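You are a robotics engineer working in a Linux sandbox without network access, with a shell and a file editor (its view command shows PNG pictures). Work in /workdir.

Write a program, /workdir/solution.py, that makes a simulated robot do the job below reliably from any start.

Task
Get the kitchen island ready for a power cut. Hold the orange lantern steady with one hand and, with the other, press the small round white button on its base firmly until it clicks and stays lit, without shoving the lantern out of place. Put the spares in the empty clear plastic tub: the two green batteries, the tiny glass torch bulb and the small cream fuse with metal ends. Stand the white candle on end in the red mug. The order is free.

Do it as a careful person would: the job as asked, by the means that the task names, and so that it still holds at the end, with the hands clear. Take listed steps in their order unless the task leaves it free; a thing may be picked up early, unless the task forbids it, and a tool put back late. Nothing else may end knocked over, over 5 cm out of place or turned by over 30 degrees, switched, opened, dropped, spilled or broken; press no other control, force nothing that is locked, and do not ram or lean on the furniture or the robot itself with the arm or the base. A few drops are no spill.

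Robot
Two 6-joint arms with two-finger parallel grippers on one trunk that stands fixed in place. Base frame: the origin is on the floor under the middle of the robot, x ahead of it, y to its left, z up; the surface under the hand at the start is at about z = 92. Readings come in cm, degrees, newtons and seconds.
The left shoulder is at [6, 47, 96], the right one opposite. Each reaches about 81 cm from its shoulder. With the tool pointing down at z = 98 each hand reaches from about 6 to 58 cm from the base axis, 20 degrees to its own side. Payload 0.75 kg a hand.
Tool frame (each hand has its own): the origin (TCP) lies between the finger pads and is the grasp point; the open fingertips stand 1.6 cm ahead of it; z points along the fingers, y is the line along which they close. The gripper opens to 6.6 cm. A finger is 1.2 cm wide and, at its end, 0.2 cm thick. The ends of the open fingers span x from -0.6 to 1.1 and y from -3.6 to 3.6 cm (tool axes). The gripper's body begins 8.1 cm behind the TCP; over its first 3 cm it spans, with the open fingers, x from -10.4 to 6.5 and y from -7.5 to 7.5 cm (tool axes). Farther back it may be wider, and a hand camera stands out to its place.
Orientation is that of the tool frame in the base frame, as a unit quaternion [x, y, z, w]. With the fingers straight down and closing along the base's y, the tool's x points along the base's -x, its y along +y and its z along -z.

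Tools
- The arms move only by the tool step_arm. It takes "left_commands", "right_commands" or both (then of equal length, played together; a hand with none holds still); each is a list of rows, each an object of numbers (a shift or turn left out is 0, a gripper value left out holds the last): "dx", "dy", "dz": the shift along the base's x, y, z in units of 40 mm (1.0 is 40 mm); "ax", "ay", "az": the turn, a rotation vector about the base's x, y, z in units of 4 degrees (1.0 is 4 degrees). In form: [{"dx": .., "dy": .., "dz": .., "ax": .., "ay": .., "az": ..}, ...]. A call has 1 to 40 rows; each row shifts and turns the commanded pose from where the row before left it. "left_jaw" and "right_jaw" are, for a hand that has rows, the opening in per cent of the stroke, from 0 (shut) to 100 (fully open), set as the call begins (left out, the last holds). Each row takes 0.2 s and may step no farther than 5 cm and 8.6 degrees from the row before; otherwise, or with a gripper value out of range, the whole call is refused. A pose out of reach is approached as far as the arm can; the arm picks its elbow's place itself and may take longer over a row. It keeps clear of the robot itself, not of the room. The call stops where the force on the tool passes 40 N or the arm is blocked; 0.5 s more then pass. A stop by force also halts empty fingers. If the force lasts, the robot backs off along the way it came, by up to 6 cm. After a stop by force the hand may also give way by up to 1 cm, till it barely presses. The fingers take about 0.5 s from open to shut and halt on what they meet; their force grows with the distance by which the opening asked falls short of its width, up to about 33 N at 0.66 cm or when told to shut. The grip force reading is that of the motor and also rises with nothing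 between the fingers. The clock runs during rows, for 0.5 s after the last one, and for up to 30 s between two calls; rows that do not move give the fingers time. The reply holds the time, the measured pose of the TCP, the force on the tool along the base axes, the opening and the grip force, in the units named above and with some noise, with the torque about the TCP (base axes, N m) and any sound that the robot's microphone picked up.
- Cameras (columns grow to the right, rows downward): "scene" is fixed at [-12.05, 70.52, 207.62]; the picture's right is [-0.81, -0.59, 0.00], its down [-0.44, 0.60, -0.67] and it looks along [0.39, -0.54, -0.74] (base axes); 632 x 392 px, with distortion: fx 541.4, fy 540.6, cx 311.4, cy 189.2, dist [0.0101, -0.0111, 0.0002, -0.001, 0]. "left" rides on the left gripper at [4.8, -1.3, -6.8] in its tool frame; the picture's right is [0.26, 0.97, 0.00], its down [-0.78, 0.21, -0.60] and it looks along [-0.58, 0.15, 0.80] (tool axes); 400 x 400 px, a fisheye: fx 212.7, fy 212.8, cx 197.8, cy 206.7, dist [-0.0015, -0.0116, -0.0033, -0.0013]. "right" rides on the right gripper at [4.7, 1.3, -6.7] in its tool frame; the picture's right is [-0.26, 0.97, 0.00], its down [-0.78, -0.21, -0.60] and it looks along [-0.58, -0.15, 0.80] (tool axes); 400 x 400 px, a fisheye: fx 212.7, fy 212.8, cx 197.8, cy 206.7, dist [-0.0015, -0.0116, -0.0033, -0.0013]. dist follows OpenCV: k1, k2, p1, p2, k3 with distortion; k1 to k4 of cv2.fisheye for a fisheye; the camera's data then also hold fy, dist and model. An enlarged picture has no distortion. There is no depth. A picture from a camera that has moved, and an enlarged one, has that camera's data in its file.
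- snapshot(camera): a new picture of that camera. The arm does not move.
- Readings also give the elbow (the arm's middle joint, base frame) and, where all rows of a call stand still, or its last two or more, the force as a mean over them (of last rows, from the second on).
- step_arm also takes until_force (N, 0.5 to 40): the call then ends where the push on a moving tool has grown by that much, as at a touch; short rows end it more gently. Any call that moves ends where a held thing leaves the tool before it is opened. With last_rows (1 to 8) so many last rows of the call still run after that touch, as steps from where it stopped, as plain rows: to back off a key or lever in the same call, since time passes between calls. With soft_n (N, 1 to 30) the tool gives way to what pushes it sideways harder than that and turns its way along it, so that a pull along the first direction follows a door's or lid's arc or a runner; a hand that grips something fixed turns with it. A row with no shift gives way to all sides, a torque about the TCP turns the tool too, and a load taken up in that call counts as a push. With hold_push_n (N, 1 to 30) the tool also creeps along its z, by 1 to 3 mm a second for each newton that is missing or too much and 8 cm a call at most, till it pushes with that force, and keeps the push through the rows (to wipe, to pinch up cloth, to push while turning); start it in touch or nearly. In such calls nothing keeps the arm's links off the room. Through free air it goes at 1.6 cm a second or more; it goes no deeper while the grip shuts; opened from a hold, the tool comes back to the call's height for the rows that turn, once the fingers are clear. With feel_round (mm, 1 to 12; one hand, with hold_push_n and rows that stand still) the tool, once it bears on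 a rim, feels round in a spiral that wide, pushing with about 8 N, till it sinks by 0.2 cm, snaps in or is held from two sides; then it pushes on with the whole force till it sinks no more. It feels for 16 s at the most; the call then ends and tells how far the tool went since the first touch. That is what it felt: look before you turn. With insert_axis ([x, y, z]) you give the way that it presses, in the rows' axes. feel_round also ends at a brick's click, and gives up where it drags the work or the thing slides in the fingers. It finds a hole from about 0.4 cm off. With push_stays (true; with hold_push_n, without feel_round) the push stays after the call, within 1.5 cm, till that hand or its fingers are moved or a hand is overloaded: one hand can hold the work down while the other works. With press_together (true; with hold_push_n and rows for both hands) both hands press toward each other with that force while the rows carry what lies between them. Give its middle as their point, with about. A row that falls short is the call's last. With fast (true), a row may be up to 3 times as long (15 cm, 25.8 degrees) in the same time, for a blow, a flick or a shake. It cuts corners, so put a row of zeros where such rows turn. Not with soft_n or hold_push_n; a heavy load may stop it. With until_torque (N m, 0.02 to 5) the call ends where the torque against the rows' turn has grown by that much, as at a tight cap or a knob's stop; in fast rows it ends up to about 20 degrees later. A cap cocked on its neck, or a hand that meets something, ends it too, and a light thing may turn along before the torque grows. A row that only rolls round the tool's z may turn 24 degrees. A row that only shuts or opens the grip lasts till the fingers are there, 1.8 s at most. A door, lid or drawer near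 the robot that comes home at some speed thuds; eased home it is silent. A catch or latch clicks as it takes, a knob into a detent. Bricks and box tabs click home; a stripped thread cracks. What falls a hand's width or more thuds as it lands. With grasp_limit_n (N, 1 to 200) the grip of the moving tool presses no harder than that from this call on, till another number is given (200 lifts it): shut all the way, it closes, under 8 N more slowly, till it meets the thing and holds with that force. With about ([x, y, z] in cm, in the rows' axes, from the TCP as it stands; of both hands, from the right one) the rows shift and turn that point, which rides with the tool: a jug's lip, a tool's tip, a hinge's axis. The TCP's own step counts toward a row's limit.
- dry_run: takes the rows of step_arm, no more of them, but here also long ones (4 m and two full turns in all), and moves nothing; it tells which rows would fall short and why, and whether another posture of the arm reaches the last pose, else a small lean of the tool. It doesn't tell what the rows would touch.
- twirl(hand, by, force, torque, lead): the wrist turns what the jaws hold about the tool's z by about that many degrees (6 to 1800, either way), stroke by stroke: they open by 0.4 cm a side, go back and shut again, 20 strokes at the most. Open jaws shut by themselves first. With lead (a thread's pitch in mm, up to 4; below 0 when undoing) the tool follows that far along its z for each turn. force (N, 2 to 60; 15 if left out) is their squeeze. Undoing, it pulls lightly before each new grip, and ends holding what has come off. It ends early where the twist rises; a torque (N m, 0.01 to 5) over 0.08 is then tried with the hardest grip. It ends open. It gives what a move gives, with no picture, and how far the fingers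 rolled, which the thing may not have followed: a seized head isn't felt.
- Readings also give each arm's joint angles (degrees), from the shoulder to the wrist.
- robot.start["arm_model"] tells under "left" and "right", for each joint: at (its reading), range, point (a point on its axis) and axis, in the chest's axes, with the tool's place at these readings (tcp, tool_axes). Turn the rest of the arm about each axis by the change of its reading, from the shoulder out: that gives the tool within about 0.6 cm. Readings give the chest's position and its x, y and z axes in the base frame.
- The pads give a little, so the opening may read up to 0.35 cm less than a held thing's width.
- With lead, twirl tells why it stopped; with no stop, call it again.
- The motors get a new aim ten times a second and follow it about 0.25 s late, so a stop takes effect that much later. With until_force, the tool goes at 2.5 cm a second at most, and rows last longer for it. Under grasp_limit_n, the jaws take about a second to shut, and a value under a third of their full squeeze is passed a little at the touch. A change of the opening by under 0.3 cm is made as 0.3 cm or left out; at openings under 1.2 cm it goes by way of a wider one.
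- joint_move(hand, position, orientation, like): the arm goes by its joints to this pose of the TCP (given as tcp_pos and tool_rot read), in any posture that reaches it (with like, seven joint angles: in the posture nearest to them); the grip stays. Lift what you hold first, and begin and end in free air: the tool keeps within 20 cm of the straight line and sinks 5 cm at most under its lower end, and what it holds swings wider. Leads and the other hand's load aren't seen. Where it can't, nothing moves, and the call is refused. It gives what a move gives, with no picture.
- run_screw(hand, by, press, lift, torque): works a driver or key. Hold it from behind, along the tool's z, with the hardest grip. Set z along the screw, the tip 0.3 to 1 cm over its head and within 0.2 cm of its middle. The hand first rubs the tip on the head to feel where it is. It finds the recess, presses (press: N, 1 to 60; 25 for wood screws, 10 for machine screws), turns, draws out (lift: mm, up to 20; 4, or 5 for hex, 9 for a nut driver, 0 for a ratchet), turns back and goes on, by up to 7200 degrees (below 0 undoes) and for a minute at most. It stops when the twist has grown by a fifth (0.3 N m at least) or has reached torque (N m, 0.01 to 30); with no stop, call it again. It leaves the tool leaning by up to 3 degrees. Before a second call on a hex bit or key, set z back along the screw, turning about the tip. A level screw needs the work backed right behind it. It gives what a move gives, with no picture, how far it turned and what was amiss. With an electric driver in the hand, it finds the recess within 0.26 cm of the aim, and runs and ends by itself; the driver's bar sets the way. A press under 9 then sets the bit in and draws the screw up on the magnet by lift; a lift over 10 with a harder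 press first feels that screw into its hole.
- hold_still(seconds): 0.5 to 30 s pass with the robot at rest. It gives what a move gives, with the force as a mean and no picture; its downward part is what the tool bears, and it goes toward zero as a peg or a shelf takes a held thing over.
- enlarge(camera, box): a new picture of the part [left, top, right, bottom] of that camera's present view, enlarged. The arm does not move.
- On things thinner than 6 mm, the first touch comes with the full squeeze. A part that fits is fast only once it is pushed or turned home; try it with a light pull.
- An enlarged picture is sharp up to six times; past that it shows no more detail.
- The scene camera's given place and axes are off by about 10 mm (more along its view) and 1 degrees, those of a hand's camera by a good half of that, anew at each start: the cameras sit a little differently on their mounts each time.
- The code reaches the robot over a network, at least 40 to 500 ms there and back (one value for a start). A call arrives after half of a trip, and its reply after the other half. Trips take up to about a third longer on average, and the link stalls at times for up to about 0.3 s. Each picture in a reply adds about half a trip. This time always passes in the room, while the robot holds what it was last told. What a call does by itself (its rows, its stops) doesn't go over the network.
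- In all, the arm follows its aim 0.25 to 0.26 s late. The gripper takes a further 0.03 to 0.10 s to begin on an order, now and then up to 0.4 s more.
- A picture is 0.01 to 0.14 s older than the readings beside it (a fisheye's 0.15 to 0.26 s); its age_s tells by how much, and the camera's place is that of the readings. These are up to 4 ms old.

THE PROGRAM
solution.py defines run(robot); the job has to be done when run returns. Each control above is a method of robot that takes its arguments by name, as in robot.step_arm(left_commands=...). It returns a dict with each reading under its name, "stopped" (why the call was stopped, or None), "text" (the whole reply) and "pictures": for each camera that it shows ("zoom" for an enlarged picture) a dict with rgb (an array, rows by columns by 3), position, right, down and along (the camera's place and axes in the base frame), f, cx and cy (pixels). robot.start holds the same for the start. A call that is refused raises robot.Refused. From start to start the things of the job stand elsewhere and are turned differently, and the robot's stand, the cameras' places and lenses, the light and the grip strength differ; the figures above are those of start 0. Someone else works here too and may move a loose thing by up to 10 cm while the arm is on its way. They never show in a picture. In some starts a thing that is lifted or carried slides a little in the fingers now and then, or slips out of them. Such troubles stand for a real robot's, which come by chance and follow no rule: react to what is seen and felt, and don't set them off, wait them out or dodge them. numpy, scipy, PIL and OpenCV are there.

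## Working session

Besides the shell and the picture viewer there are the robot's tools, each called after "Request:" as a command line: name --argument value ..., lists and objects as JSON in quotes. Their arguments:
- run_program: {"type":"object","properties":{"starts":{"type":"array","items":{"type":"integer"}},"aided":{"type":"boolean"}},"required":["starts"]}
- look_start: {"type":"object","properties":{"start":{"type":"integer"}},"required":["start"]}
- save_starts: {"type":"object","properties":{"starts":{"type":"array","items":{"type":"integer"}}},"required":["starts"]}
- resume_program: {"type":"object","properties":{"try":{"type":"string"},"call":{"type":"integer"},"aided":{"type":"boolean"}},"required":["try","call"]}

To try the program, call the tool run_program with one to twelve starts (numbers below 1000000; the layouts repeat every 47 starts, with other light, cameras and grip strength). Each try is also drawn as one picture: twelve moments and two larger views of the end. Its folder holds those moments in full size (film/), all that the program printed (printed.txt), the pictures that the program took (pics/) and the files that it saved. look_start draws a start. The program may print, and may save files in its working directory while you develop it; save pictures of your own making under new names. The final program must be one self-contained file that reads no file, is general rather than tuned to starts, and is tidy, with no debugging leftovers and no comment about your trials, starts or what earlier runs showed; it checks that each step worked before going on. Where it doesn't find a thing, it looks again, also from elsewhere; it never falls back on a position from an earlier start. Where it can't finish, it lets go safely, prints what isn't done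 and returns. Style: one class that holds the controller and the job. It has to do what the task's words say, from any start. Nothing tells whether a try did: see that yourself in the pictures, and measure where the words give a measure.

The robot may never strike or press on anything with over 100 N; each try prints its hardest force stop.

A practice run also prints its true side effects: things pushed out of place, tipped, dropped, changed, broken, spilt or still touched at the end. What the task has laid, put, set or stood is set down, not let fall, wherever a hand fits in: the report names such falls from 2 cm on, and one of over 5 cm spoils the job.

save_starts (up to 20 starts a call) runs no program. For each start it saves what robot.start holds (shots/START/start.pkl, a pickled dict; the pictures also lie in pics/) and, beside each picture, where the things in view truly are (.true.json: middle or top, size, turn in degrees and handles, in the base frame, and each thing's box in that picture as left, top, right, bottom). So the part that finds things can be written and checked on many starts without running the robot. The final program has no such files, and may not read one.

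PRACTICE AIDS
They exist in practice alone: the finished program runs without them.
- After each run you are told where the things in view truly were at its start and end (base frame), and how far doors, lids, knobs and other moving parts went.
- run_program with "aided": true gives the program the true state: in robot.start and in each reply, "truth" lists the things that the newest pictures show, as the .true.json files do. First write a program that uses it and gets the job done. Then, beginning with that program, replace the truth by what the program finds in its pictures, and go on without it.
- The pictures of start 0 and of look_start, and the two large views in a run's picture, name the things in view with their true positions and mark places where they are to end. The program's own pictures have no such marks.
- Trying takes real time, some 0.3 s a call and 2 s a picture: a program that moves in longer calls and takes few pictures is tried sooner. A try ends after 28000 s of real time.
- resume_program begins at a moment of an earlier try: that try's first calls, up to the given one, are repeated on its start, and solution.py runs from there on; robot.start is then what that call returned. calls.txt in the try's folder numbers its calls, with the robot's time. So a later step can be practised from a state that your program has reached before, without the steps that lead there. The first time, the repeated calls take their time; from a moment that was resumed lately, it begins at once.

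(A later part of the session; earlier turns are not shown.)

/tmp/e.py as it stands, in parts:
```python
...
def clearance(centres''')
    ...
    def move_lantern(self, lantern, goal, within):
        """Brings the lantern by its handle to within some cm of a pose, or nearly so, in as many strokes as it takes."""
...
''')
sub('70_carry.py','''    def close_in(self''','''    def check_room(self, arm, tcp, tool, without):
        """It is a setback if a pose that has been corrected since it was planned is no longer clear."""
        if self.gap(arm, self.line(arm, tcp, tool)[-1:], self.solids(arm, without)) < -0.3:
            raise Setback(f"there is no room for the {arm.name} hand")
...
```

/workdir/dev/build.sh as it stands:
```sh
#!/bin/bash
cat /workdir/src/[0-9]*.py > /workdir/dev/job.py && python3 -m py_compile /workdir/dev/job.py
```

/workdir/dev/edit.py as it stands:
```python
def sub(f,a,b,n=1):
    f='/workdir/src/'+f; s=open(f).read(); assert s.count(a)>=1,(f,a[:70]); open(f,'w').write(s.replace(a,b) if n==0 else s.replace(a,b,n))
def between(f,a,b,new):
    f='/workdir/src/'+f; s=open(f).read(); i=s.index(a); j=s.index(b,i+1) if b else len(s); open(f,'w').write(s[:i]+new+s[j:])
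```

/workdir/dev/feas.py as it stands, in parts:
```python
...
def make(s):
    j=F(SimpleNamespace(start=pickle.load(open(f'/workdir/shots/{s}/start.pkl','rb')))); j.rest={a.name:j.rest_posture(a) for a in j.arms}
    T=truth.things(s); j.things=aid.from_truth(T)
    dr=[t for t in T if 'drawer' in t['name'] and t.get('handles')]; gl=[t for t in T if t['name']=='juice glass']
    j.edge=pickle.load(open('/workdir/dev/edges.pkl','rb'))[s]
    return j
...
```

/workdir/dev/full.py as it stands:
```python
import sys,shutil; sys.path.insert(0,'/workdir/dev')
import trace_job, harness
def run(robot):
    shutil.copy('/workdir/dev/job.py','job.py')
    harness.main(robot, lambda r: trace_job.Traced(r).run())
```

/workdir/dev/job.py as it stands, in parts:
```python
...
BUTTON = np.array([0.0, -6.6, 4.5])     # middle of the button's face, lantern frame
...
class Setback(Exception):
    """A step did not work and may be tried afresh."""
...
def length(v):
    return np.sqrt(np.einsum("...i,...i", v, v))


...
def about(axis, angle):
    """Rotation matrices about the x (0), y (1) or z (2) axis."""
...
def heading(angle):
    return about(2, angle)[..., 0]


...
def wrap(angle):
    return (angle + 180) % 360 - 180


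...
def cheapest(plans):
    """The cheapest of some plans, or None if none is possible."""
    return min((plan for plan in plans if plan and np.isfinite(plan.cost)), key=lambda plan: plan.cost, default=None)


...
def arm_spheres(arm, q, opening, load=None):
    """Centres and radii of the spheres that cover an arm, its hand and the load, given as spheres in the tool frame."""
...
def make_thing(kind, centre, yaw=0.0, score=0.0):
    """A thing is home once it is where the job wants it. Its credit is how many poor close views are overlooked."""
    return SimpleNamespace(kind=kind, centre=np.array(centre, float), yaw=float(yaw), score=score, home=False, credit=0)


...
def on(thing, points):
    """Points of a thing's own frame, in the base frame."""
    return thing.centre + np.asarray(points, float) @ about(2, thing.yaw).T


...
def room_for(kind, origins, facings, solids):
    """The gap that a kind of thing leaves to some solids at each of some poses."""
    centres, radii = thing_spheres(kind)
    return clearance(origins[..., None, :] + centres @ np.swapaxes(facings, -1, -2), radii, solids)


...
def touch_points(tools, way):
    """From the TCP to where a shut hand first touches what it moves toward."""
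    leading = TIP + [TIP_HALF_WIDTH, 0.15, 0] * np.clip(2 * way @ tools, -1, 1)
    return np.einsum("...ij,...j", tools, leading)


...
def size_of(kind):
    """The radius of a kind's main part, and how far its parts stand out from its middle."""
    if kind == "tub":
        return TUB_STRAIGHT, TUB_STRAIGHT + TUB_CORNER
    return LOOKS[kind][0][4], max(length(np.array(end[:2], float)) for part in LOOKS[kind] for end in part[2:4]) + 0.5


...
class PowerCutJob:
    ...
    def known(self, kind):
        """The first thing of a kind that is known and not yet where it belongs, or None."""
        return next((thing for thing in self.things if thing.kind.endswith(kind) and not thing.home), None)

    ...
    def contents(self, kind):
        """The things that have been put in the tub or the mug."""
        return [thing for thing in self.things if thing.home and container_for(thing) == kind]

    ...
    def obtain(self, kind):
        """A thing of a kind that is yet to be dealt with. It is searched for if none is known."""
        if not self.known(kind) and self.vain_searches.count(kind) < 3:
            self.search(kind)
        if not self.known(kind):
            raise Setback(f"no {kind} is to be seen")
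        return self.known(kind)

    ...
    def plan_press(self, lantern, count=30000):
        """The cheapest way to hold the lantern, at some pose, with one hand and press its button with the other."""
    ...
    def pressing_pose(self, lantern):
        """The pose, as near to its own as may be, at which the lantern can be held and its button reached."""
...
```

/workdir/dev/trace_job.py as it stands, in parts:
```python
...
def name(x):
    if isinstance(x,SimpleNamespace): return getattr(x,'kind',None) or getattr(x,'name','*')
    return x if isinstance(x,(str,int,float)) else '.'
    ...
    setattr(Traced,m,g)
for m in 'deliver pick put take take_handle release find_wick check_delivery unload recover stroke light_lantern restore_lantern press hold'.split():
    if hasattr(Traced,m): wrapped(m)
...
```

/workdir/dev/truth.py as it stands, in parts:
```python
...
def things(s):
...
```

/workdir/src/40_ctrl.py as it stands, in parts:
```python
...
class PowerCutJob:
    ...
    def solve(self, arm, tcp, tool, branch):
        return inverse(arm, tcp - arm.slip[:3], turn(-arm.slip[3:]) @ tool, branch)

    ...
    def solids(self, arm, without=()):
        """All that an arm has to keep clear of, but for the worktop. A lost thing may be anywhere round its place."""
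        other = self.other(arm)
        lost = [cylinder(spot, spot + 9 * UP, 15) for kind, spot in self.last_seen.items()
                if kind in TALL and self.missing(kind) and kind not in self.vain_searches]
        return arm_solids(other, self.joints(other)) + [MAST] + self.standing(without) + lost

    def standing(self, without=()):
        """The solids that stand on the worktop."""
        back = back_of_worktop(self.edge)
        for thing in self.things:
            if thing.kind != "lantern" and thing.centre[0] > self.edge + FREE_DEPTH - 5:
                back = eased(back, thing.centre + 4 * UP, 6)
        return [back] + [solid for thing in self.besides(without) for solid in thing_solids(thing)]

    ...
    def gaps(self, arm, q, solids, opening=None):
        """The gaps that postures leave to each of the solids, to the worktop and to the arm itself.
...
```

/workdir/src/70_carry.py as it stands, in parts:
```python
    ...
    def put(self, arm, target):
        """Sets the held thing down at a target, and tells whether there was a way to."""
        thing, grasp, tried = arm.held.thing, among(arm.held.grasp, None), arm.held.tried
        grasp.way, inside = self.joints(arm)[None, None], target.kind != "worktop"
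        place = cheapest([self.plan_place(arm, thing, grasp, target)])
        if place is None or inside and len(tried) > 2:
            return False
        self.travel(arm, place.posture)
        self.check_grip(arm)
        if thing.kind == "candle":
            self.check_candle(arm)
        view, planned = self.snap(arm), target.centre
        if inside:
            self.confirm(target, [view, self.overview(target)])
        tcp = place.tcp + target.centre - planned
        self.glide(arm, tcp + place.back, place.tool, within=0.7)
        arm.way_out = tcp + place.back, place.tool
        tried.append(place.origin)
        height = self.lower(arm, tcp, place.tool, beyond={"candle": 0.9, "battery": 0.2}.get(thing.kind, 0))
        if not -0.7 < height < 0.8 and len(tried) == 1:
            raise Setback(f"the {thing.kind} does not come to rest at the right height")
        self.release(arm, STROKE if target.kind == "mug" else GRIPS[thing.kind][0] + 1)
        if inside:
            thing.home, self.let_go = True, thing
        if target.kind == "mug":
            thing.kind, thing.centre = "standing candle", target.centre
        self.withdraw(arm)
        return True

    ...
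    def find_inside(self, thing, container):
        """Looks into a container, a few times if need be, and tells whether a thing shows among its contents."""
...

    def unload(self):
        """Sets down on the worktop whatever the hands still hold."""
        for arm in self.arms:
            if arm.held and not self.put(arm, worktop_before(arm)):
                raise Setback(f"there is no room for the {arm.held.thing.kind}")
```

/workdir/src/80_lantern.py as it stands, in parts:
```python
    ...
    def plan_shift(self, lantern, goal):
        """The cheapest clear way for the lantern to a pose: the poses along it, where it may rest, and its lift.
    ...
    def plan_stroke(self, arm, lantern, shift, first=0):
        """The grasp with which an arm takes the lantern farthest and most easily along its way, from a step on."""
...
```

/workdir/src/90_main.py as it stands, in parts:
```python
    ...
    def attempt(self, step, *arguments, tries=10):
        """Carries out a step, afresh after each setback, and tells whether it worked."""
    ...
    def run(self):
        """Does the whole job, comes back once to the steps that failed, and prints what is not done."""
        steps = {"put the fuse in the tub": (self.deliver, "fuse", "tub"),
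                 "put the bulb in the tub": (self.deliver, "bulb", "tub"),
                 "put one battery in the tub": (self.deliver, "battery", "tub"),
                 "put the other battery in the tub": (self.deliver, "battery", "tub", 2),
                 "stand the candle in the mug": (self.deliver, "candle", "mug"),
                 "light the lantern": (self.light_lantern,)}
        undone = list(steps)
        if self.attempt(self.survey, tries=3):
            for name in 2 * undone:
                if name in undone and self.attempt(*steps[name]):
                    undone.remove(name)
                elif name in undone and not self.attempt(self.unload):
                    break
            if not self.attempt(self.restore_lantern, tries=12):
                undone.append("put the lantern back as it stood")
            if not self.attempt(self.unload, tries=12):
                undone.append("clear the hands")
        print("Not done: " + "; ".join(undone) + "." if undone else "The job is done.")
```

```bash
cd /workdir && cat >> /tmp/e.py <<'E'
sub('70_carry.py','self.solids(arm, without)) < -0.3','self.solids(arm, without), arm.opening) < -0.3')
sub('70_carry.py','''        tcp = place.tcp + target.centre - planned
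''','''        tcp = place.tcp + target.centre - planned
        self.check_room(arm, tcp, place.tool, [target] + self.contents(target.kind))
''')
sub('70_carry.py','''    def unload(self):''','''    def inspect(self, kind):
        """Looks into a container once more. It is a setback unless it still stands and holds its biggest thing."""
        if self.contents(kind):
            biggest = max(self.contents(kind), key=lambda thing: size_of(thing.kind)[0])
            if not self.find_inside(biggest, self.obtain(kind)):
                raise Setback(f"the {biggest.kind} no longer shows in the {kind}")

    def unload(self):''')
sub('90_main.py','''            if not self.attempt(self.restore_lantern, tries=12):
                undone.append("put the lantern back as it stood")
            if not self.attempt(self.unload, tries=12):
                undone.append("clear the hands")
''','''            if not self.attempt(self.restore_lantern, tries=12):
                undone.append("put the lantern back as it stood")
            for kind in ("tub", "mug"):
                if not self.attempt(self.inspect, kind, tries=3):
                    undone.append(f"keep the things in the {kind}")
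            if not self.attempt(self.unload, tries=12):
                undone.append("clear the hands")
''')
E
PYTHONPATH=dev python3 /tmp/e.py && bash dev/build.sh && awk 'length>120{print FILENAME": "FNR}' src/*.py; grep -n "def size_of" -A8 src/*.py; cat > dev/feas6.py <<'E'
"""Plans the whole of the lantern's handling on the true layouts, with drift, and prints the presser's gaps."""
import sys,importlib; sys.path.insert(0,'/workdir/dev')
job=importlib.import_module(sys.argv[1]); sys.modules['job']=job
from feas import *
rng=np.random.default_rng(int(sys.argv[2]))
for s in map(int,sys.argv[3:]):
    j=make(s); t0=time.time()
    j.things=[t for t in j.things if t.kind in('lantern','tub','mug')]
    m=j.known('mug'); j.things.append(make_thing('standing candle',m.centre)); j.things[-1].home=True
    L=j.known('lantern')
    if int(sys.argv[2]):
        for _ in range(50):
            L.yaw=rng.uniform(-180,180)
            if room_for('lantern',L.centre[None],about(2,np.array([L.yaw])),j.standing([L]))[0]>0.5: break
    P=j.lantern_place=make_thing('lantern',L.centre,L.yaw); out=[]
    def stroke(lantern,sh,st):
        out.append(f'[{st.arm.name[0]} l{sh.lift} b{st.grasp.way[0,2]:.0f}]')
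        L.centre,L.yaw=sh.centres[st.last]+np.r_[rng.normal(0,.5,2),0],sh.yaws[st.last]+rng.normal(0,4)
    j.stroke=stroke; j.see_lantern=lambda:L
    p=None
    for n in range(6):
        try:
            j.move_lantern(L,j.pressing_pose(L),1.6); p=j.plan_press(L)
            if p: break
            out.append('NOPLAN')
        except Setback as e: out.append('STUCK')
    txt=f'shift {length(L.centre-P.centre):4.1f} turn {wrap(L.yaw-P.yaw):4.0f} '
    if p:
        inward=heading(L.yaw+90); tcp=on(L,BUTTON)-touch_points(p.tool,inward)
        q=np.array([j.solve(p.presser,tcp-b*inward,p.tool,np.sign(p.posture[4])) for b in (0,1,2.5,5)])
        c,r=arm_spheres(p.presser,q,0); S=j.standing([L])
        txt+=f'{p.presser.name[0]} cost {p.cost:4.1f} gap {clearance(c,r,S[1:]).min():.1f} back {clearance(c,r,S[:1]).min():.1f} bend {p.posture[2]:.0f}/{p.grasp.way[0,2]:.0f}'
    else: txt+='FAILED'
    out.append('|')
    for n in range(4):
        try: j.move_lantern(L,P,1.0); break
        except Setback: out.append('STUCK')
    print(f'{s:2d} {time.time()-t0:3.0f}s',txt,*out,f'left {length(L.centre-P.centre):.1f}/{wrap(L.yaw-P.yaw):.0f}',flush=True)
E
(OMP_NUM_THREADS=1 python3 dev/feas6.py job_v2 0 $(seq 0 33) > /tmp/g_old.txt 2>&1 & OMP_NUM_THREADS=1 python3 dev/feas6.py job 0 $(seq 0 33) > /tmp/g_new.txt 2>&1; wait); paste -d'\n' /tmp/g_old.txt /tmp/g_new.txt | cut -c1-150
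```

```text
src/80_lantern.py: 149
src/80_lantern.py: 156
src/35_find.py:121:def size_of(kind):
src/35_find.py-122-    """The radius of a kind's main part, and how far its parts stand out from its middle."""
src/35_find.py-123-    if kind == "tub":
src/35_find.py-124-        return TUB_STRAIGHT, TUB_STRAIGHT + TUB_CORNER
src/35_find.py-125-    return LOOKS[kind][0][4], max(length(np.array(end[:2], float)) for part in LOOKS[kind] for end in part[2:4]) + 0.5
src/35_find.py-126-
src/35_find.py-127-
src/35_find.py-128-def climb(score, spread, slack, finest, random):
src/35_find.py-129-    """Finds the small change that scores best, by drawing changes round the best ones so far."""
 0  12s shift  0.1 turn   62 l cost  2.0 gap 3.6 back 8.0 bend 105/75 [r l0 b54] | [r l0 b69] left 0.3/1
 0  15s shift  0.1 turn   71 l cost  3.0 gap 5.4 back 8.0 bend 100/78 [r l0 b54] | [r l0 b67] left 0.3/1
 1   5s shift  0.0 turn    0 l cost  2.2 gap 6.3 back 8.0 bend 100/64 | left 0.0/0
 1   5s shift  0.0 turn    0 l cost  3.2 gap 6.7 back 8.0 bend 98/64 | left 0.0/0
 2  35s shift  0.7 turn -174 l cost  2.0 gap 7.7 back 8.0 bend 89/92 [r l0 b52] [r l0 b64] | [r l0 b87] [r l0 b56] left 0.5/-1
 2  51s shift  0.7 turn  159 l cost  3.1 gap 7.3 back 8.0 bend 96/86 [r l0 b62] [r l0 b57] | [r l0 b58] [r l0 b59] left 0.5/-1
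 3  14s shift  1.7 turn   93 r cost  3.5 gap 8.0 back 8.0 bend 95/72 [r l0 b48] [r l0 b69] | [r l0 b50] [r l0 b67] left 0.5/1
 3  25s shift  1.7 turn   93 l cost  5.6 gap 8.0 back 8.0 bend 88/62 [r l0 b49] [r l0 b70] | [r l0 b46] [r l0 b66] left 0.5/1
 4  34s shift  0.5 turn  130 l cost  2.9 gap 4.4 back 8.0 bend 83/98 [r l0 b56] | [r l0 b63] left 0.3/1
 4  32s shift  0.5 turn  130 l cost  4.0 gap 4.5 back 8.0 bend 84/76 [r l0 b58] | [r l0 b60] left 0.3/1
 5   6s shift  0.0 turn    0 l cost  3.2 gap 8.0 back 8.0 bend 110/76 | left 0.0/0
 5   6s shift  0.0 turn    0 r cost  5.4 gap 8.0 back 8.0 bend 75/65 | left 0.0/0
 6  12s shift  0.0 turn    0 l cost 12.1 gap 8.0 back 8.0 bend 55/63 | left 0.0/0
 6  18s shift  0.0 turn    0 l cost 14.1 gap 8.0 back 8.0 bend 54/52 | left 0.0/0
 7   7s shift  0.0 turn    0 l cost 15.1 gap 0.4 back 2.3 bend 63/43 | left 0.0/0
 7  21s shift  2.4 turn   69 l cost  6.9 gap 8.0 back 8.0 bend 107/52 [l l0 b55] [l l0 b59] | [l l0 b49] [l l0 b54] left 0.7/8
 8   3s shift  0.0 turn    0 r cost  3.7 gap 5.1 back 6.5 bend 92/71 | left 0.0/0
 8   3s shift  0.0 turn    0 r cost  6.4 gap 6.1 back 6.8 bend 93/62 | left 0.0/0
 9   2s shift  0.0 turn    0 r cost  6.6 gap 1.2 back 2.5 bend 77/48 | left 0.0/0
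 9  51s shift  1.1 turn  -66 r cost  6.4 gap 6.2 back 8.0 bend 113/60 [r l0 b51] | [r l0 b48] left 0.6/3
10   2s shift  0.0 turn    0 r cost  3.5 gap 2.7 back 8.0 bend 136/68 | left 0.0/0
10   2s shift  0.0 turn    0 r cost  6.0 gap 7.1 back 8.0 bend 135/68 | left 0.0/0
11   3s shift  0.0 turn    0 l cost  3.5 gap 1.9 back 3.5 bend 91/58 | left 0.0/0
11   3s shift  0.0 turn    0 l cost  5.5 gap 3.3 back 5.2 bend 88/58 | left 0.0/0
12  12s shift  0.3 turn   72 l cost  2.6 gap 2.9 back 8.0 bend 84/89 [r l0 b61] | [r l0 b94] left 1.0/6
12  19s shift  0.7 turn   80 l cost  3.7 gap 3.9 back 8.0 bend 86/86 [r l0 b60] | [r l0 b96] left 0.7/-3
13   5s shift  0.0 turn    0 r cost  3.3 gap 3.6 back 8.0 bend 130/74 | left 0.0/0
13   5s shift  0.0 turn    0 r cost  5.5 gap 7.2 back 8.0 bend 127/65 | left 0.0/0
14   6s shift 10.4 turn   70 l cost  7.4 gap 0.7 back 8.0 bend 64/97 [r l2 b87] | [r l2 b96] left 0.7/8
14   6s shift 14.3 turn   71 l cost  6.3 gap 3.4 back 8.0 bend 67/89 [r l2 b89] | [r l2 b105] left 0.3/-1
15   6s shift  0.0 turn    0 l cost  2.0 gap 8.0 back 8.0 bend 97/72 | left 0.0/0
15   6s shift  0.0 turn    0 l cost  3.0 gap 8.0 back 8.0 bend 94/72 | left 0.0/0
16  25s shift  1.1 turn  108 l cost  3.7 gap 5.5 back 8.0 bend 79/83 [r l0 b60] | [r l0 b59] left 0.6/3
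16  25s shift  1.0 turn  101 l cost  4.6 gap 5.3 back 8.0 bend 78/81 [r l0 b66] | [r l0 b61] left 1.1/3
17  16s shift  0.7 turn   78 l cost  2.5 gap 6.3 back 8.0 bend 89/102 [r l0 b63] | [r l0 b72] left 0.7/-3
17  23s shift  0.6 turn   83 l cost  3.4 gap 5.6 back 8.0 bend 86/77 [r l0 b63] | [r l0 b69] left 0.7/4
18   5s shift  0.0 turn    0 l cost  4.4 gap 8.0 back 8.0 bend 72/75 | left 0.0/0
18   5s shift  0.0 turn    0 l cost  5.4 gap 8.0 back 8.0 bend 72/75 | left 0.0/0
19   5s shift  7.1 turn  -51 r cost  4.7 gap 1.9 back 8.0 bend 122/72 [r l2 b66] | [r l2 b72] left 0.3/-1
19  14s shift  9.5 turn  -78 r cost  5.8 gap 6.3 back 8.0 bend 132/59 [r l2 b69] | [r l2 b70] left 0.4/-4
20   3s shift  0.0 turn    0 l cost  3.4 gap 8.0 back 8.0 bend 109/73 | left 0.0/0
20   3s shift  0.0 turn    0 l cost  5.6 gap 8.0 back 8.0 bend 108/73 | left 0.0/0
21  23s shift  1.0 turn -101 l cost  3.1 gap 8.0 back 8.0 bend 74/71 [r l0 b48] | [r l0 b49] left 1.1/3
21  26s shift  0.7 turn -102 l cost  4.0 gap 8.0 back 8.0 bend 76/76 [r l0 b56] | [r l0 b55] left 0.7/7
22  31s shift  0.7 turn  163 l cost  1.9 gap 2.3 back 8.0 bend 95/90 [r l0 b54] [r l0 b85] | [r l0 b92] [r l0 b59] left 0.4/-4
22  42s shift  0.4 turn  163 l cost  3.0 gap 4.0 back 8.0 bend 94/79 [r l0 b61] [r l0 b72] | [r l0 b90] [r l0 b61] left 0.7/4
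23   2s shift  0.0 turn    0 r cost  7.7 gap 0.5 back 8.0 bend 121/62 | left 0.0/0
23  23s shift  0.5 turn  -95 l cost  3.5 gap 7.4 back 8.0 bend 79/72 [r l0 b56] | [r l0 b60] left 0.7/2
24  13s shift  0.7 turn  103 l cost  2.3 gap 2.2 back 8.0 bend 88/94 [r l0 b64] | [r l0 b65] left 0.7/7
24  25s shift  1.1 turn  108 l cost  3.5 gap 4.2 back 8.0 bend 85/81 [r l0 b56] | [r l0 b65] left 0.1/1
25   5s shift  0.0 turn    0 l cost  2.1 gap 1.9 back 8.0 bend 106/90 | left 0.0/0
25   5s shift  0.0 turn    0 l cost  3.2 gap 6.8 back 8.0 bend 106/90 | left 0.0/0
26  18s shift  0.8 turn  107 l cost  3.6 gap 1.6 back 8.0 bend 78/90 [r l0 b62] | [r l0 b67] left 0.4/4
26  20s shift  0.5 turn  121 l cost  6.4 gap 3.1 back 8.0 bend 72/79 [r l0 b60] | [r l0 b59] left 0.6/5
27  12s shift  0.3 turn   39 l cost  3.3 gap 2.2 back 8.0 bend 78/83 [r l0 b77] | [r l0 b90] left 0.7/4
27  12s shift  0.6 turn   44 l cost  4.7 gap 2.7 back 8.0 bend 79/87 [r l0 b72] | [r l0 b89] left 0.7/-3
28   4s shift  0.0 turn    0 l cost  3.8 gap 1.9 back 4.6 bend 81/77 | left 0.0/0
28   4s shift  0.0 turn    0 l cost  6.1 gap 1.9 back 4.6 bend 81/77 | left 0.0/0
29   2s shift  0.0 turn    0 r cost  3.7 gap 8.0 back 8.0 bend 94/69 | left 0.0/0
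29   3s shift  0.0 turn    0 r cost  6.0 gap 8.0 back 8.0 bend 94/69 | left 0.0/0
30  19s shift  0.5 turn   55 l cost  3.0 gap 4.2 back 8.0 bend 81/94 [r l0 b68] | [r l0 b107] left 0.7/2
30  19s shift  0.7 turn   59 l cost  3.7 gap 4.9 back 8.0 bend 83/79 [r l0 b65] | [r l0 b107] left 0.7/1
31   8s shift  2.4 turn   83 r cost  3.5 gap 7.9 back 8.0 bend 97/69 [r l0 b52] [r l0 b68] | [r l0 b49] [r l0 b71] left 0.6/5
31  13s shift  2.2 turn   86 l cost  5.8 gap 6.2 back 8.0 bend 81/60 [r l0 b51] [r l0 b60] | [r l0 b51] [r l2 b72] left 0.3/2
32   2s shift  0.0 turn    0 r cost  5.9 gap 1.3 back 3.7 bend 74/64 | left 0.0/0
32  19s shift  0.0 turn    0 r cost 10.1 gap 2.0 back 2.3 bend 63/61 | left 0.0/0
33   2s shift  0.0 turn    0 l cost  7.7 gap 0.4 back 6.7 bend 80/55 | left 0.0/0
33   3s shift  1.0 turn   11 l cost  5.4 gap 2.6 back 8.0 bend 95/64 [r l0 b52] | [r l0 b68] left 0.4/4
```

```bash
cd /workdir && cat > /tmp/e.py <<'E'
from edit import sub, between
between('80_lantern.py','    def plan_leg(','        for strokes in range(8):','''    def plan_leg(self, lantern, goal):
        """A way toward a pose and its first stroke, or None. Where need be, it ends short of the pose or beside it."""
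        back, turning = lantern.centre - goal.centre, abs(wrap(goal.yaw - lantern.yaw)) > 10
        for short in np.linspace(0, 1, 12):
            left = short * (back + np.r_[self.random.normal(0, 1.5, 2), 0])
            if turning or length(left) < length(back) - 1:
                shift = self.plan_shift(lantern, make_thing("lantern", goal.centre + left, goal.yaw))
                stroke = shift and cheapest(self.plan_stroke(arm, lantern, shift) for arm in self.arms)
                if stroke:
                    return shift, stroke
        return None

    def move_lantern(self, lantern, goal, within):
        """Brings the lantern by its handle to about some cm from a pose, in as many strokes as it takes."""
''')
E
PYTHONPATH=dev python3 /tmp/e.py && bash dev/build.sh && awk 'length>120{print FILENAME": "FNR}' src/*.py; sed -n '/def plan_leg/,/def stroke/p' src/80_lantern.py; cat > /tmp/r.py <<'E'
import sys; sys.path.insert(0,'/workdir/dev')
from feas import *
j=make(19)
j.things=[t for t in j.things if t.kind in('lantern','tub','mug')]
m=j.known('mug'); j.things.append(make_thing('standing candle',m.centre))
L=j.known('lantern'); G=make_thing('lantern',L.centre,L.yaw); j.known('tub').centre[:2]=54.2,7.2
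def stroke(lantern,sh,st): L.centre,L.yaw=sh.centres[st.last],sh.yaws[st.last]; print('  ',st.arm.name,sh.lift,L.centre,L.yaw)
j.stroke=stroke; j.see_lantern=lambda:L
for c in ([51.3,-12.6],[50.8,-12.9],[49,-12]):
    L.centre=np.r_[c,92.]; L.yaw=-143; print(c); j.move_lantern(L,G,1.0)
E
python3 /tmp/r.py; (OMP_NUM_THREADS=1 timeout 560 python3 dev/feas6.py job 1 $(seq 0 2 33) > /tmp/g1.txt 2>&1 & OMP_NUM_THREADS=1 timeout 560 python3 dev/feas6.py job 2 $(seq 1 2 33) > /tmp/g2.txt 2>&1; wait); cat /tmp/g1.txt /tmp/g2.txt | cut -c1-160
```

```text
    def plan_leg(self, lantern, goal):
        """A way toward a pose and its first stroke, or None. Where need be, it ends short of the pose or beside it."""
        back, turning = lantern.centre - goal.centre, abs(wrap(goal.yaw - lantern.yaw)) > 10
        for short in np.linspace(0, 1, 12):
            left = short * (back + np.r_[self.random.normal(0, 1.5, 2), 0])
            if turning or length(left) < length(back) - 1:
                shift = self.plan_shift(lantern, make_thing("lantern", goal.centre + left, goal.yaw))
                stroke = shift and cheapest(self.plan_stroke(arm, lantern, shift) for arm in self.arms)
                if stroke:
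                    return shift, stroke
        return None

    def move_lantern(self, lantern, goal, within):
        """Brings the lantern by its handle to about some cm from a pose, in as many strokes as it takes."""
        for strokes in range(8):
            apart, askew = length(goal.centre - lantern.centre), abs(wrap(goal.yaw - lantern.yaw))
            if apart < within + 0.15 * strokes and askew < 10 + strokes:
                return
            leg = self.plan_leg(lantern, goal)
            if leg is None and apart < 3 and askew < 18:
                return
            if leg is None:
                raise Setback("there is no way to move the lantern")
            self.stroke(lantern, *leg)
            self.see_lantern()
        raise Setback("the lantern does not come to its place")

    def stroke(self, lantern, shift, stroke):
[51.3, -12.6]
   right 7 [ 52.2 -11.8  92. ] -207.77777777777777
   right 0 [ 53.6 -11.3  92. ] -302.0
[50.8, -12.9]
   right 7 [ 52.  -11.9  92. ] -213.66666666666666
   right 0 [ 53.2 -10.9  92. ] -302.0
[49, -12]
   right 7 [ 50.6 -11.5  92. ] -201.88888888888889
   right 0 [ 52.4 -11.4  92. ] -302.0
   right 2 [ 54.1 -10.4  92. ] -302.0
 0  16s shift  0.7 turn   75 l cost  2.9 gap 5.5 back 8.0 bend 101/82 [r l0 b56] | [r l0 b67] left 0.3/2
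 2   5s shift  0.0 turn    0 l cost  5.2 gap 2.2 back 8.0 bend 94/85 | left 0.0/0
 4  31s shift  0.5 turn  106 l cost  4.4 gap 4.1 back 8.0 bend 80/89 [r l0 b61] | [r l0 b62] left 0.4/0
 6   7s shift  0.0 turn    0 l cost  8.6 gap 8.0 back 8.0 bend 70/63 | left 0.0/0
 8   5s shift  0.0 turn    0 r cost  6.0 gap 8.0 back 8.0 bend 95/64 | left 0.0/0
10  36s shift  1.7 turn  116 l cost  3.4 gap 3.7 back 8.0 bend 98/89 [r l0 b57] [r l0 b86] | [r l0 b53] left 0.2/1
12   7s shift  0.0 turn    0 l cost  4.0 gap 3.6 back 8.0 bend 81/88 | left 0.0/0
14   9s shift 16.7 turn  -37 l cost  4.8 gap 4.6 back 8.0 bend 74/85 [r l2 b87] | [r l2 b97] left 0.6/-3
16  28s shift  0.3 turn -105 l cost  4.6 gap 5.7 back 8.0 bend 78/79 [r l0 b62] | [r l0 b58] left 0.1/-1
18   5s shift  0.0 turn    0 l cost  4.4 gap 6.2 back 8.0 bend 80/73 | left 0.0/0
20  78s shift  0.7 turn  167 l cost  6.4 gap 4.7 back 8.0 bend 112/72 [l l0 b49] [l l0 b52] [l l0 b55] | [l l0 b52] [l l0 b57] [l l0 b52] left 0.4/12
22   3s shift  0.0 turn    0 r cost  5.9 gap 8.0 back 8.0 bend 139/71 | left 0.0/0
24  17s shift  2.7 turn  136 l cost  6.2 gap 2.3 back 8.0 bend 76/77 [r l0 b61] | [r l0 b61] [r l2 b98] [r l2 b98] left 0.5/-2
26  43s shift  0.4 turn -173 l cost  6.0 gap 3.4 back 8.0 bend 73/82 [r l0 b63] [r l0 b63] | [r l0 b94] [r l0 b63] left 0.9/-0
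28  31s shift  0.2 turn  115 l cost  3.1 gap 6.9 back 8.0 bend 99/82 [r l0 b46] | [r l0 b53] left 0.6/3
30  13s shift  0.0 turn    0 r cost  9.9 gap 8.0 back 8.0 bend 139/42 | left 0.0/0
32  45s shift  0.5 turn   80 l cost  3.1 gap 3.3 back 8.0 bend 113/77 [r l0 b61] | [r l0 b55] left 0.6/-9
 1   6s shift  0.0 turn    0 l cost  5.9 gap 8.0 back 8.0 bend 82/59 | left 0.0/0
 3  35s shift  4.1 turn  153 l cost  3.2 gap 6.6 back 8.0 bend 104/74 [r l0 b54] [r l0 b54] | [r l0 b77] [r l0 b52] [r l0 b52] left 0.3/-4
 5   5s shift  0.0 turn    0 r cost  3.2 gap 4.5 back 8.0 bend 99/73 | left 0.0/0
 7  15s shift  1.8 turn  105 r cost  4.4 gap 8.0 back 8.0 bend 82/61 [l l0 b49] [l l0 b55] | [l l0 b51] [l l0 b54] left 0.4/-2
 9  19s shift  0.3 turn   57 l cost  3.5 gap 8.0 back 8.0 bend 88/70 [r l0 b49] | [r l0 b62] left 0.8/2
11   7s shift  0.0 turn    0 r cost  5.7 gap 8.0 back 8.0 bend 106/58 | left 0.0/0
13   6s shift  0.0 turn    0 l cost  3.1 gap 8.0 back 8.0 bend 96/76 | left 0.0/0
15   3s shift  0.0 turn    0 l cost  4.0 gap 3.9 back 8.0 bend 87/57 | left 0.0/0
17  19s shift  0.6 turn   52 l cost  3.5 gap 5.5 back 8.0 bend 88/85 [r l0 b67] | [r l0 b109] left 0.3/-6
19   9s shift  1.0 turn   64 l cost  3.3 gap 3.7 back 8.0 bend 90/78 [r l0 b58] | [r l0 b77] left 0.9/2
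21  41s shift  0.7 turn  152 l cost  3.8 gap 6.6 back 8.0 bend 82/80 [r l0 b53] [r l0 b74] | [r l0 b87] [r l0 b62] left 0.2/4
23   6s shift  0.0 turn    0 r cost  5.5 gap 8.0 back 8.0 bend 120/63 | left 0.0/0
25  66s shift  0.7 turn  155 l cost  3.2 gap 7.3 back 8.0 bend 108/88 [r l0 b58] [r l0 b56] | [r l0 b60] [r l0 b66] left 0.7/-4
27  14s shift  0.1 turn   55 l cost  4.8 gap 3.4 back 8.0 bend 77/77 [r l0 b74] | [r l0 b89] left 0.4/2
29   4s shift  0.0 turn    0 l cost  7.4 gap 8.0 back 8.0 bend 81/54 | left 0.0/0
31  29s shift  3.9 turn  164 l cost  3.9 gap 2.7 back 8.0 bend 96/75 [r l0 b46] [r l0 b54] [r l0 b62] | [r l0 b55] [r l0 b48] [r l0 b54] left 0.4/-5
33  15s shift  0.5 turn  119 l cost  5.3 gap 2.9 back 8.0 bend 95/62 [r l0 b50] [r l0 b49] | [r l0 b45] [r l0 b51] left 0.9/-7
```

```bash
cd /workdir && cat > /tmp/e.py <<'E'
from edit import sub, between
between('80_lantern.py','        for short in np.linspace(0, 1, 12):','    def move_lantern(','''        misses = np.linspace(0, 1, 12)[:, None] * (back + self.random.normal(0, 1.5, (12, 3)) * [1, 1, 0])
        shifts = filter(None, [self.plan_shift(lantern, make_thing("lantern", goal.centre + miss, goal.yaw))
                               for miss in misses if turning or length(miss) < length(back) - 1])
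        for shift in sorted(shifts, key=lambda shift: shift.cost + 4 * length(shift.centres[-1] - goal.centre)):
            stroke = cheapest(self.plan_stroke(arm, lantern, shift) for arm in self.arms)
            if stroke:
                return shift, stroke
        return None

''')
E
PYTHONPATH=dev python3 /tmp/e.py && bash dev/build.sh && awk 'length>120{print FILENAME": "FNR}' src/*.py; python3 /tmp/r.py; sed -i "s/for m in 'deliver pick/for m in 'inspect deliver pick/" dev/trace_job.py; cat dev/verdict.py | head -60; cp dev/full.py solution.py
```

```text
[51.3, -12.6]
   right 0 [ 52.3 -11.5  92. ] -237.22222222222223
   right 0 [ 53.6 -10.8  92. ] -302.0
[50.8, -12.9]
   right 0 [ 52.8 -11.6  92. ] -243.1111111111111
   right 0 [ 54.2 -10.9  92. ] -302.0
[49, -12]
   right 0 [ 51.5 -11.2  92. ] -243.1111111111111
   right 0 [ 52.9 -11.1  92. ] -302.0
   right 2 [ 54.1 -10.4  92. ] -302.0
import sys,pickle,glob,numpy as np
for run in sorted(sum([glob.glob('/workdir/runs/'+a+'*') for a in sys.argv[1:]],[])):
    log=pickle.load(open(run+'/log.pkl','rb')); last={}; t=0
    for i,(m,k,r) in enumerate(log):
        t=r.get('time',t)
        if r.get('pictures'):
            for x in r.get('truth',[]): last[x['name']]=(x,t)
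    tub=last['food tub'][0]; a=np.radians(tub['yaw']); R=np.array([[np.cos(a),-np.sin(a)],[np.sin(a),np.cos(a)]]); out=run.split('/')[-1]+f' end {t:.0f}'
    for n in('cartridge fuse','torch bulb'):
        x,tt=last[n]; d=(np.array(x['centre'][:2])-tub['centre'][:2])@R; out+=f' | {n[-4:]} {d.round(1)} z{x["centre"][2]-92:.1f} @{tt:.0f}'
    print(out)
```

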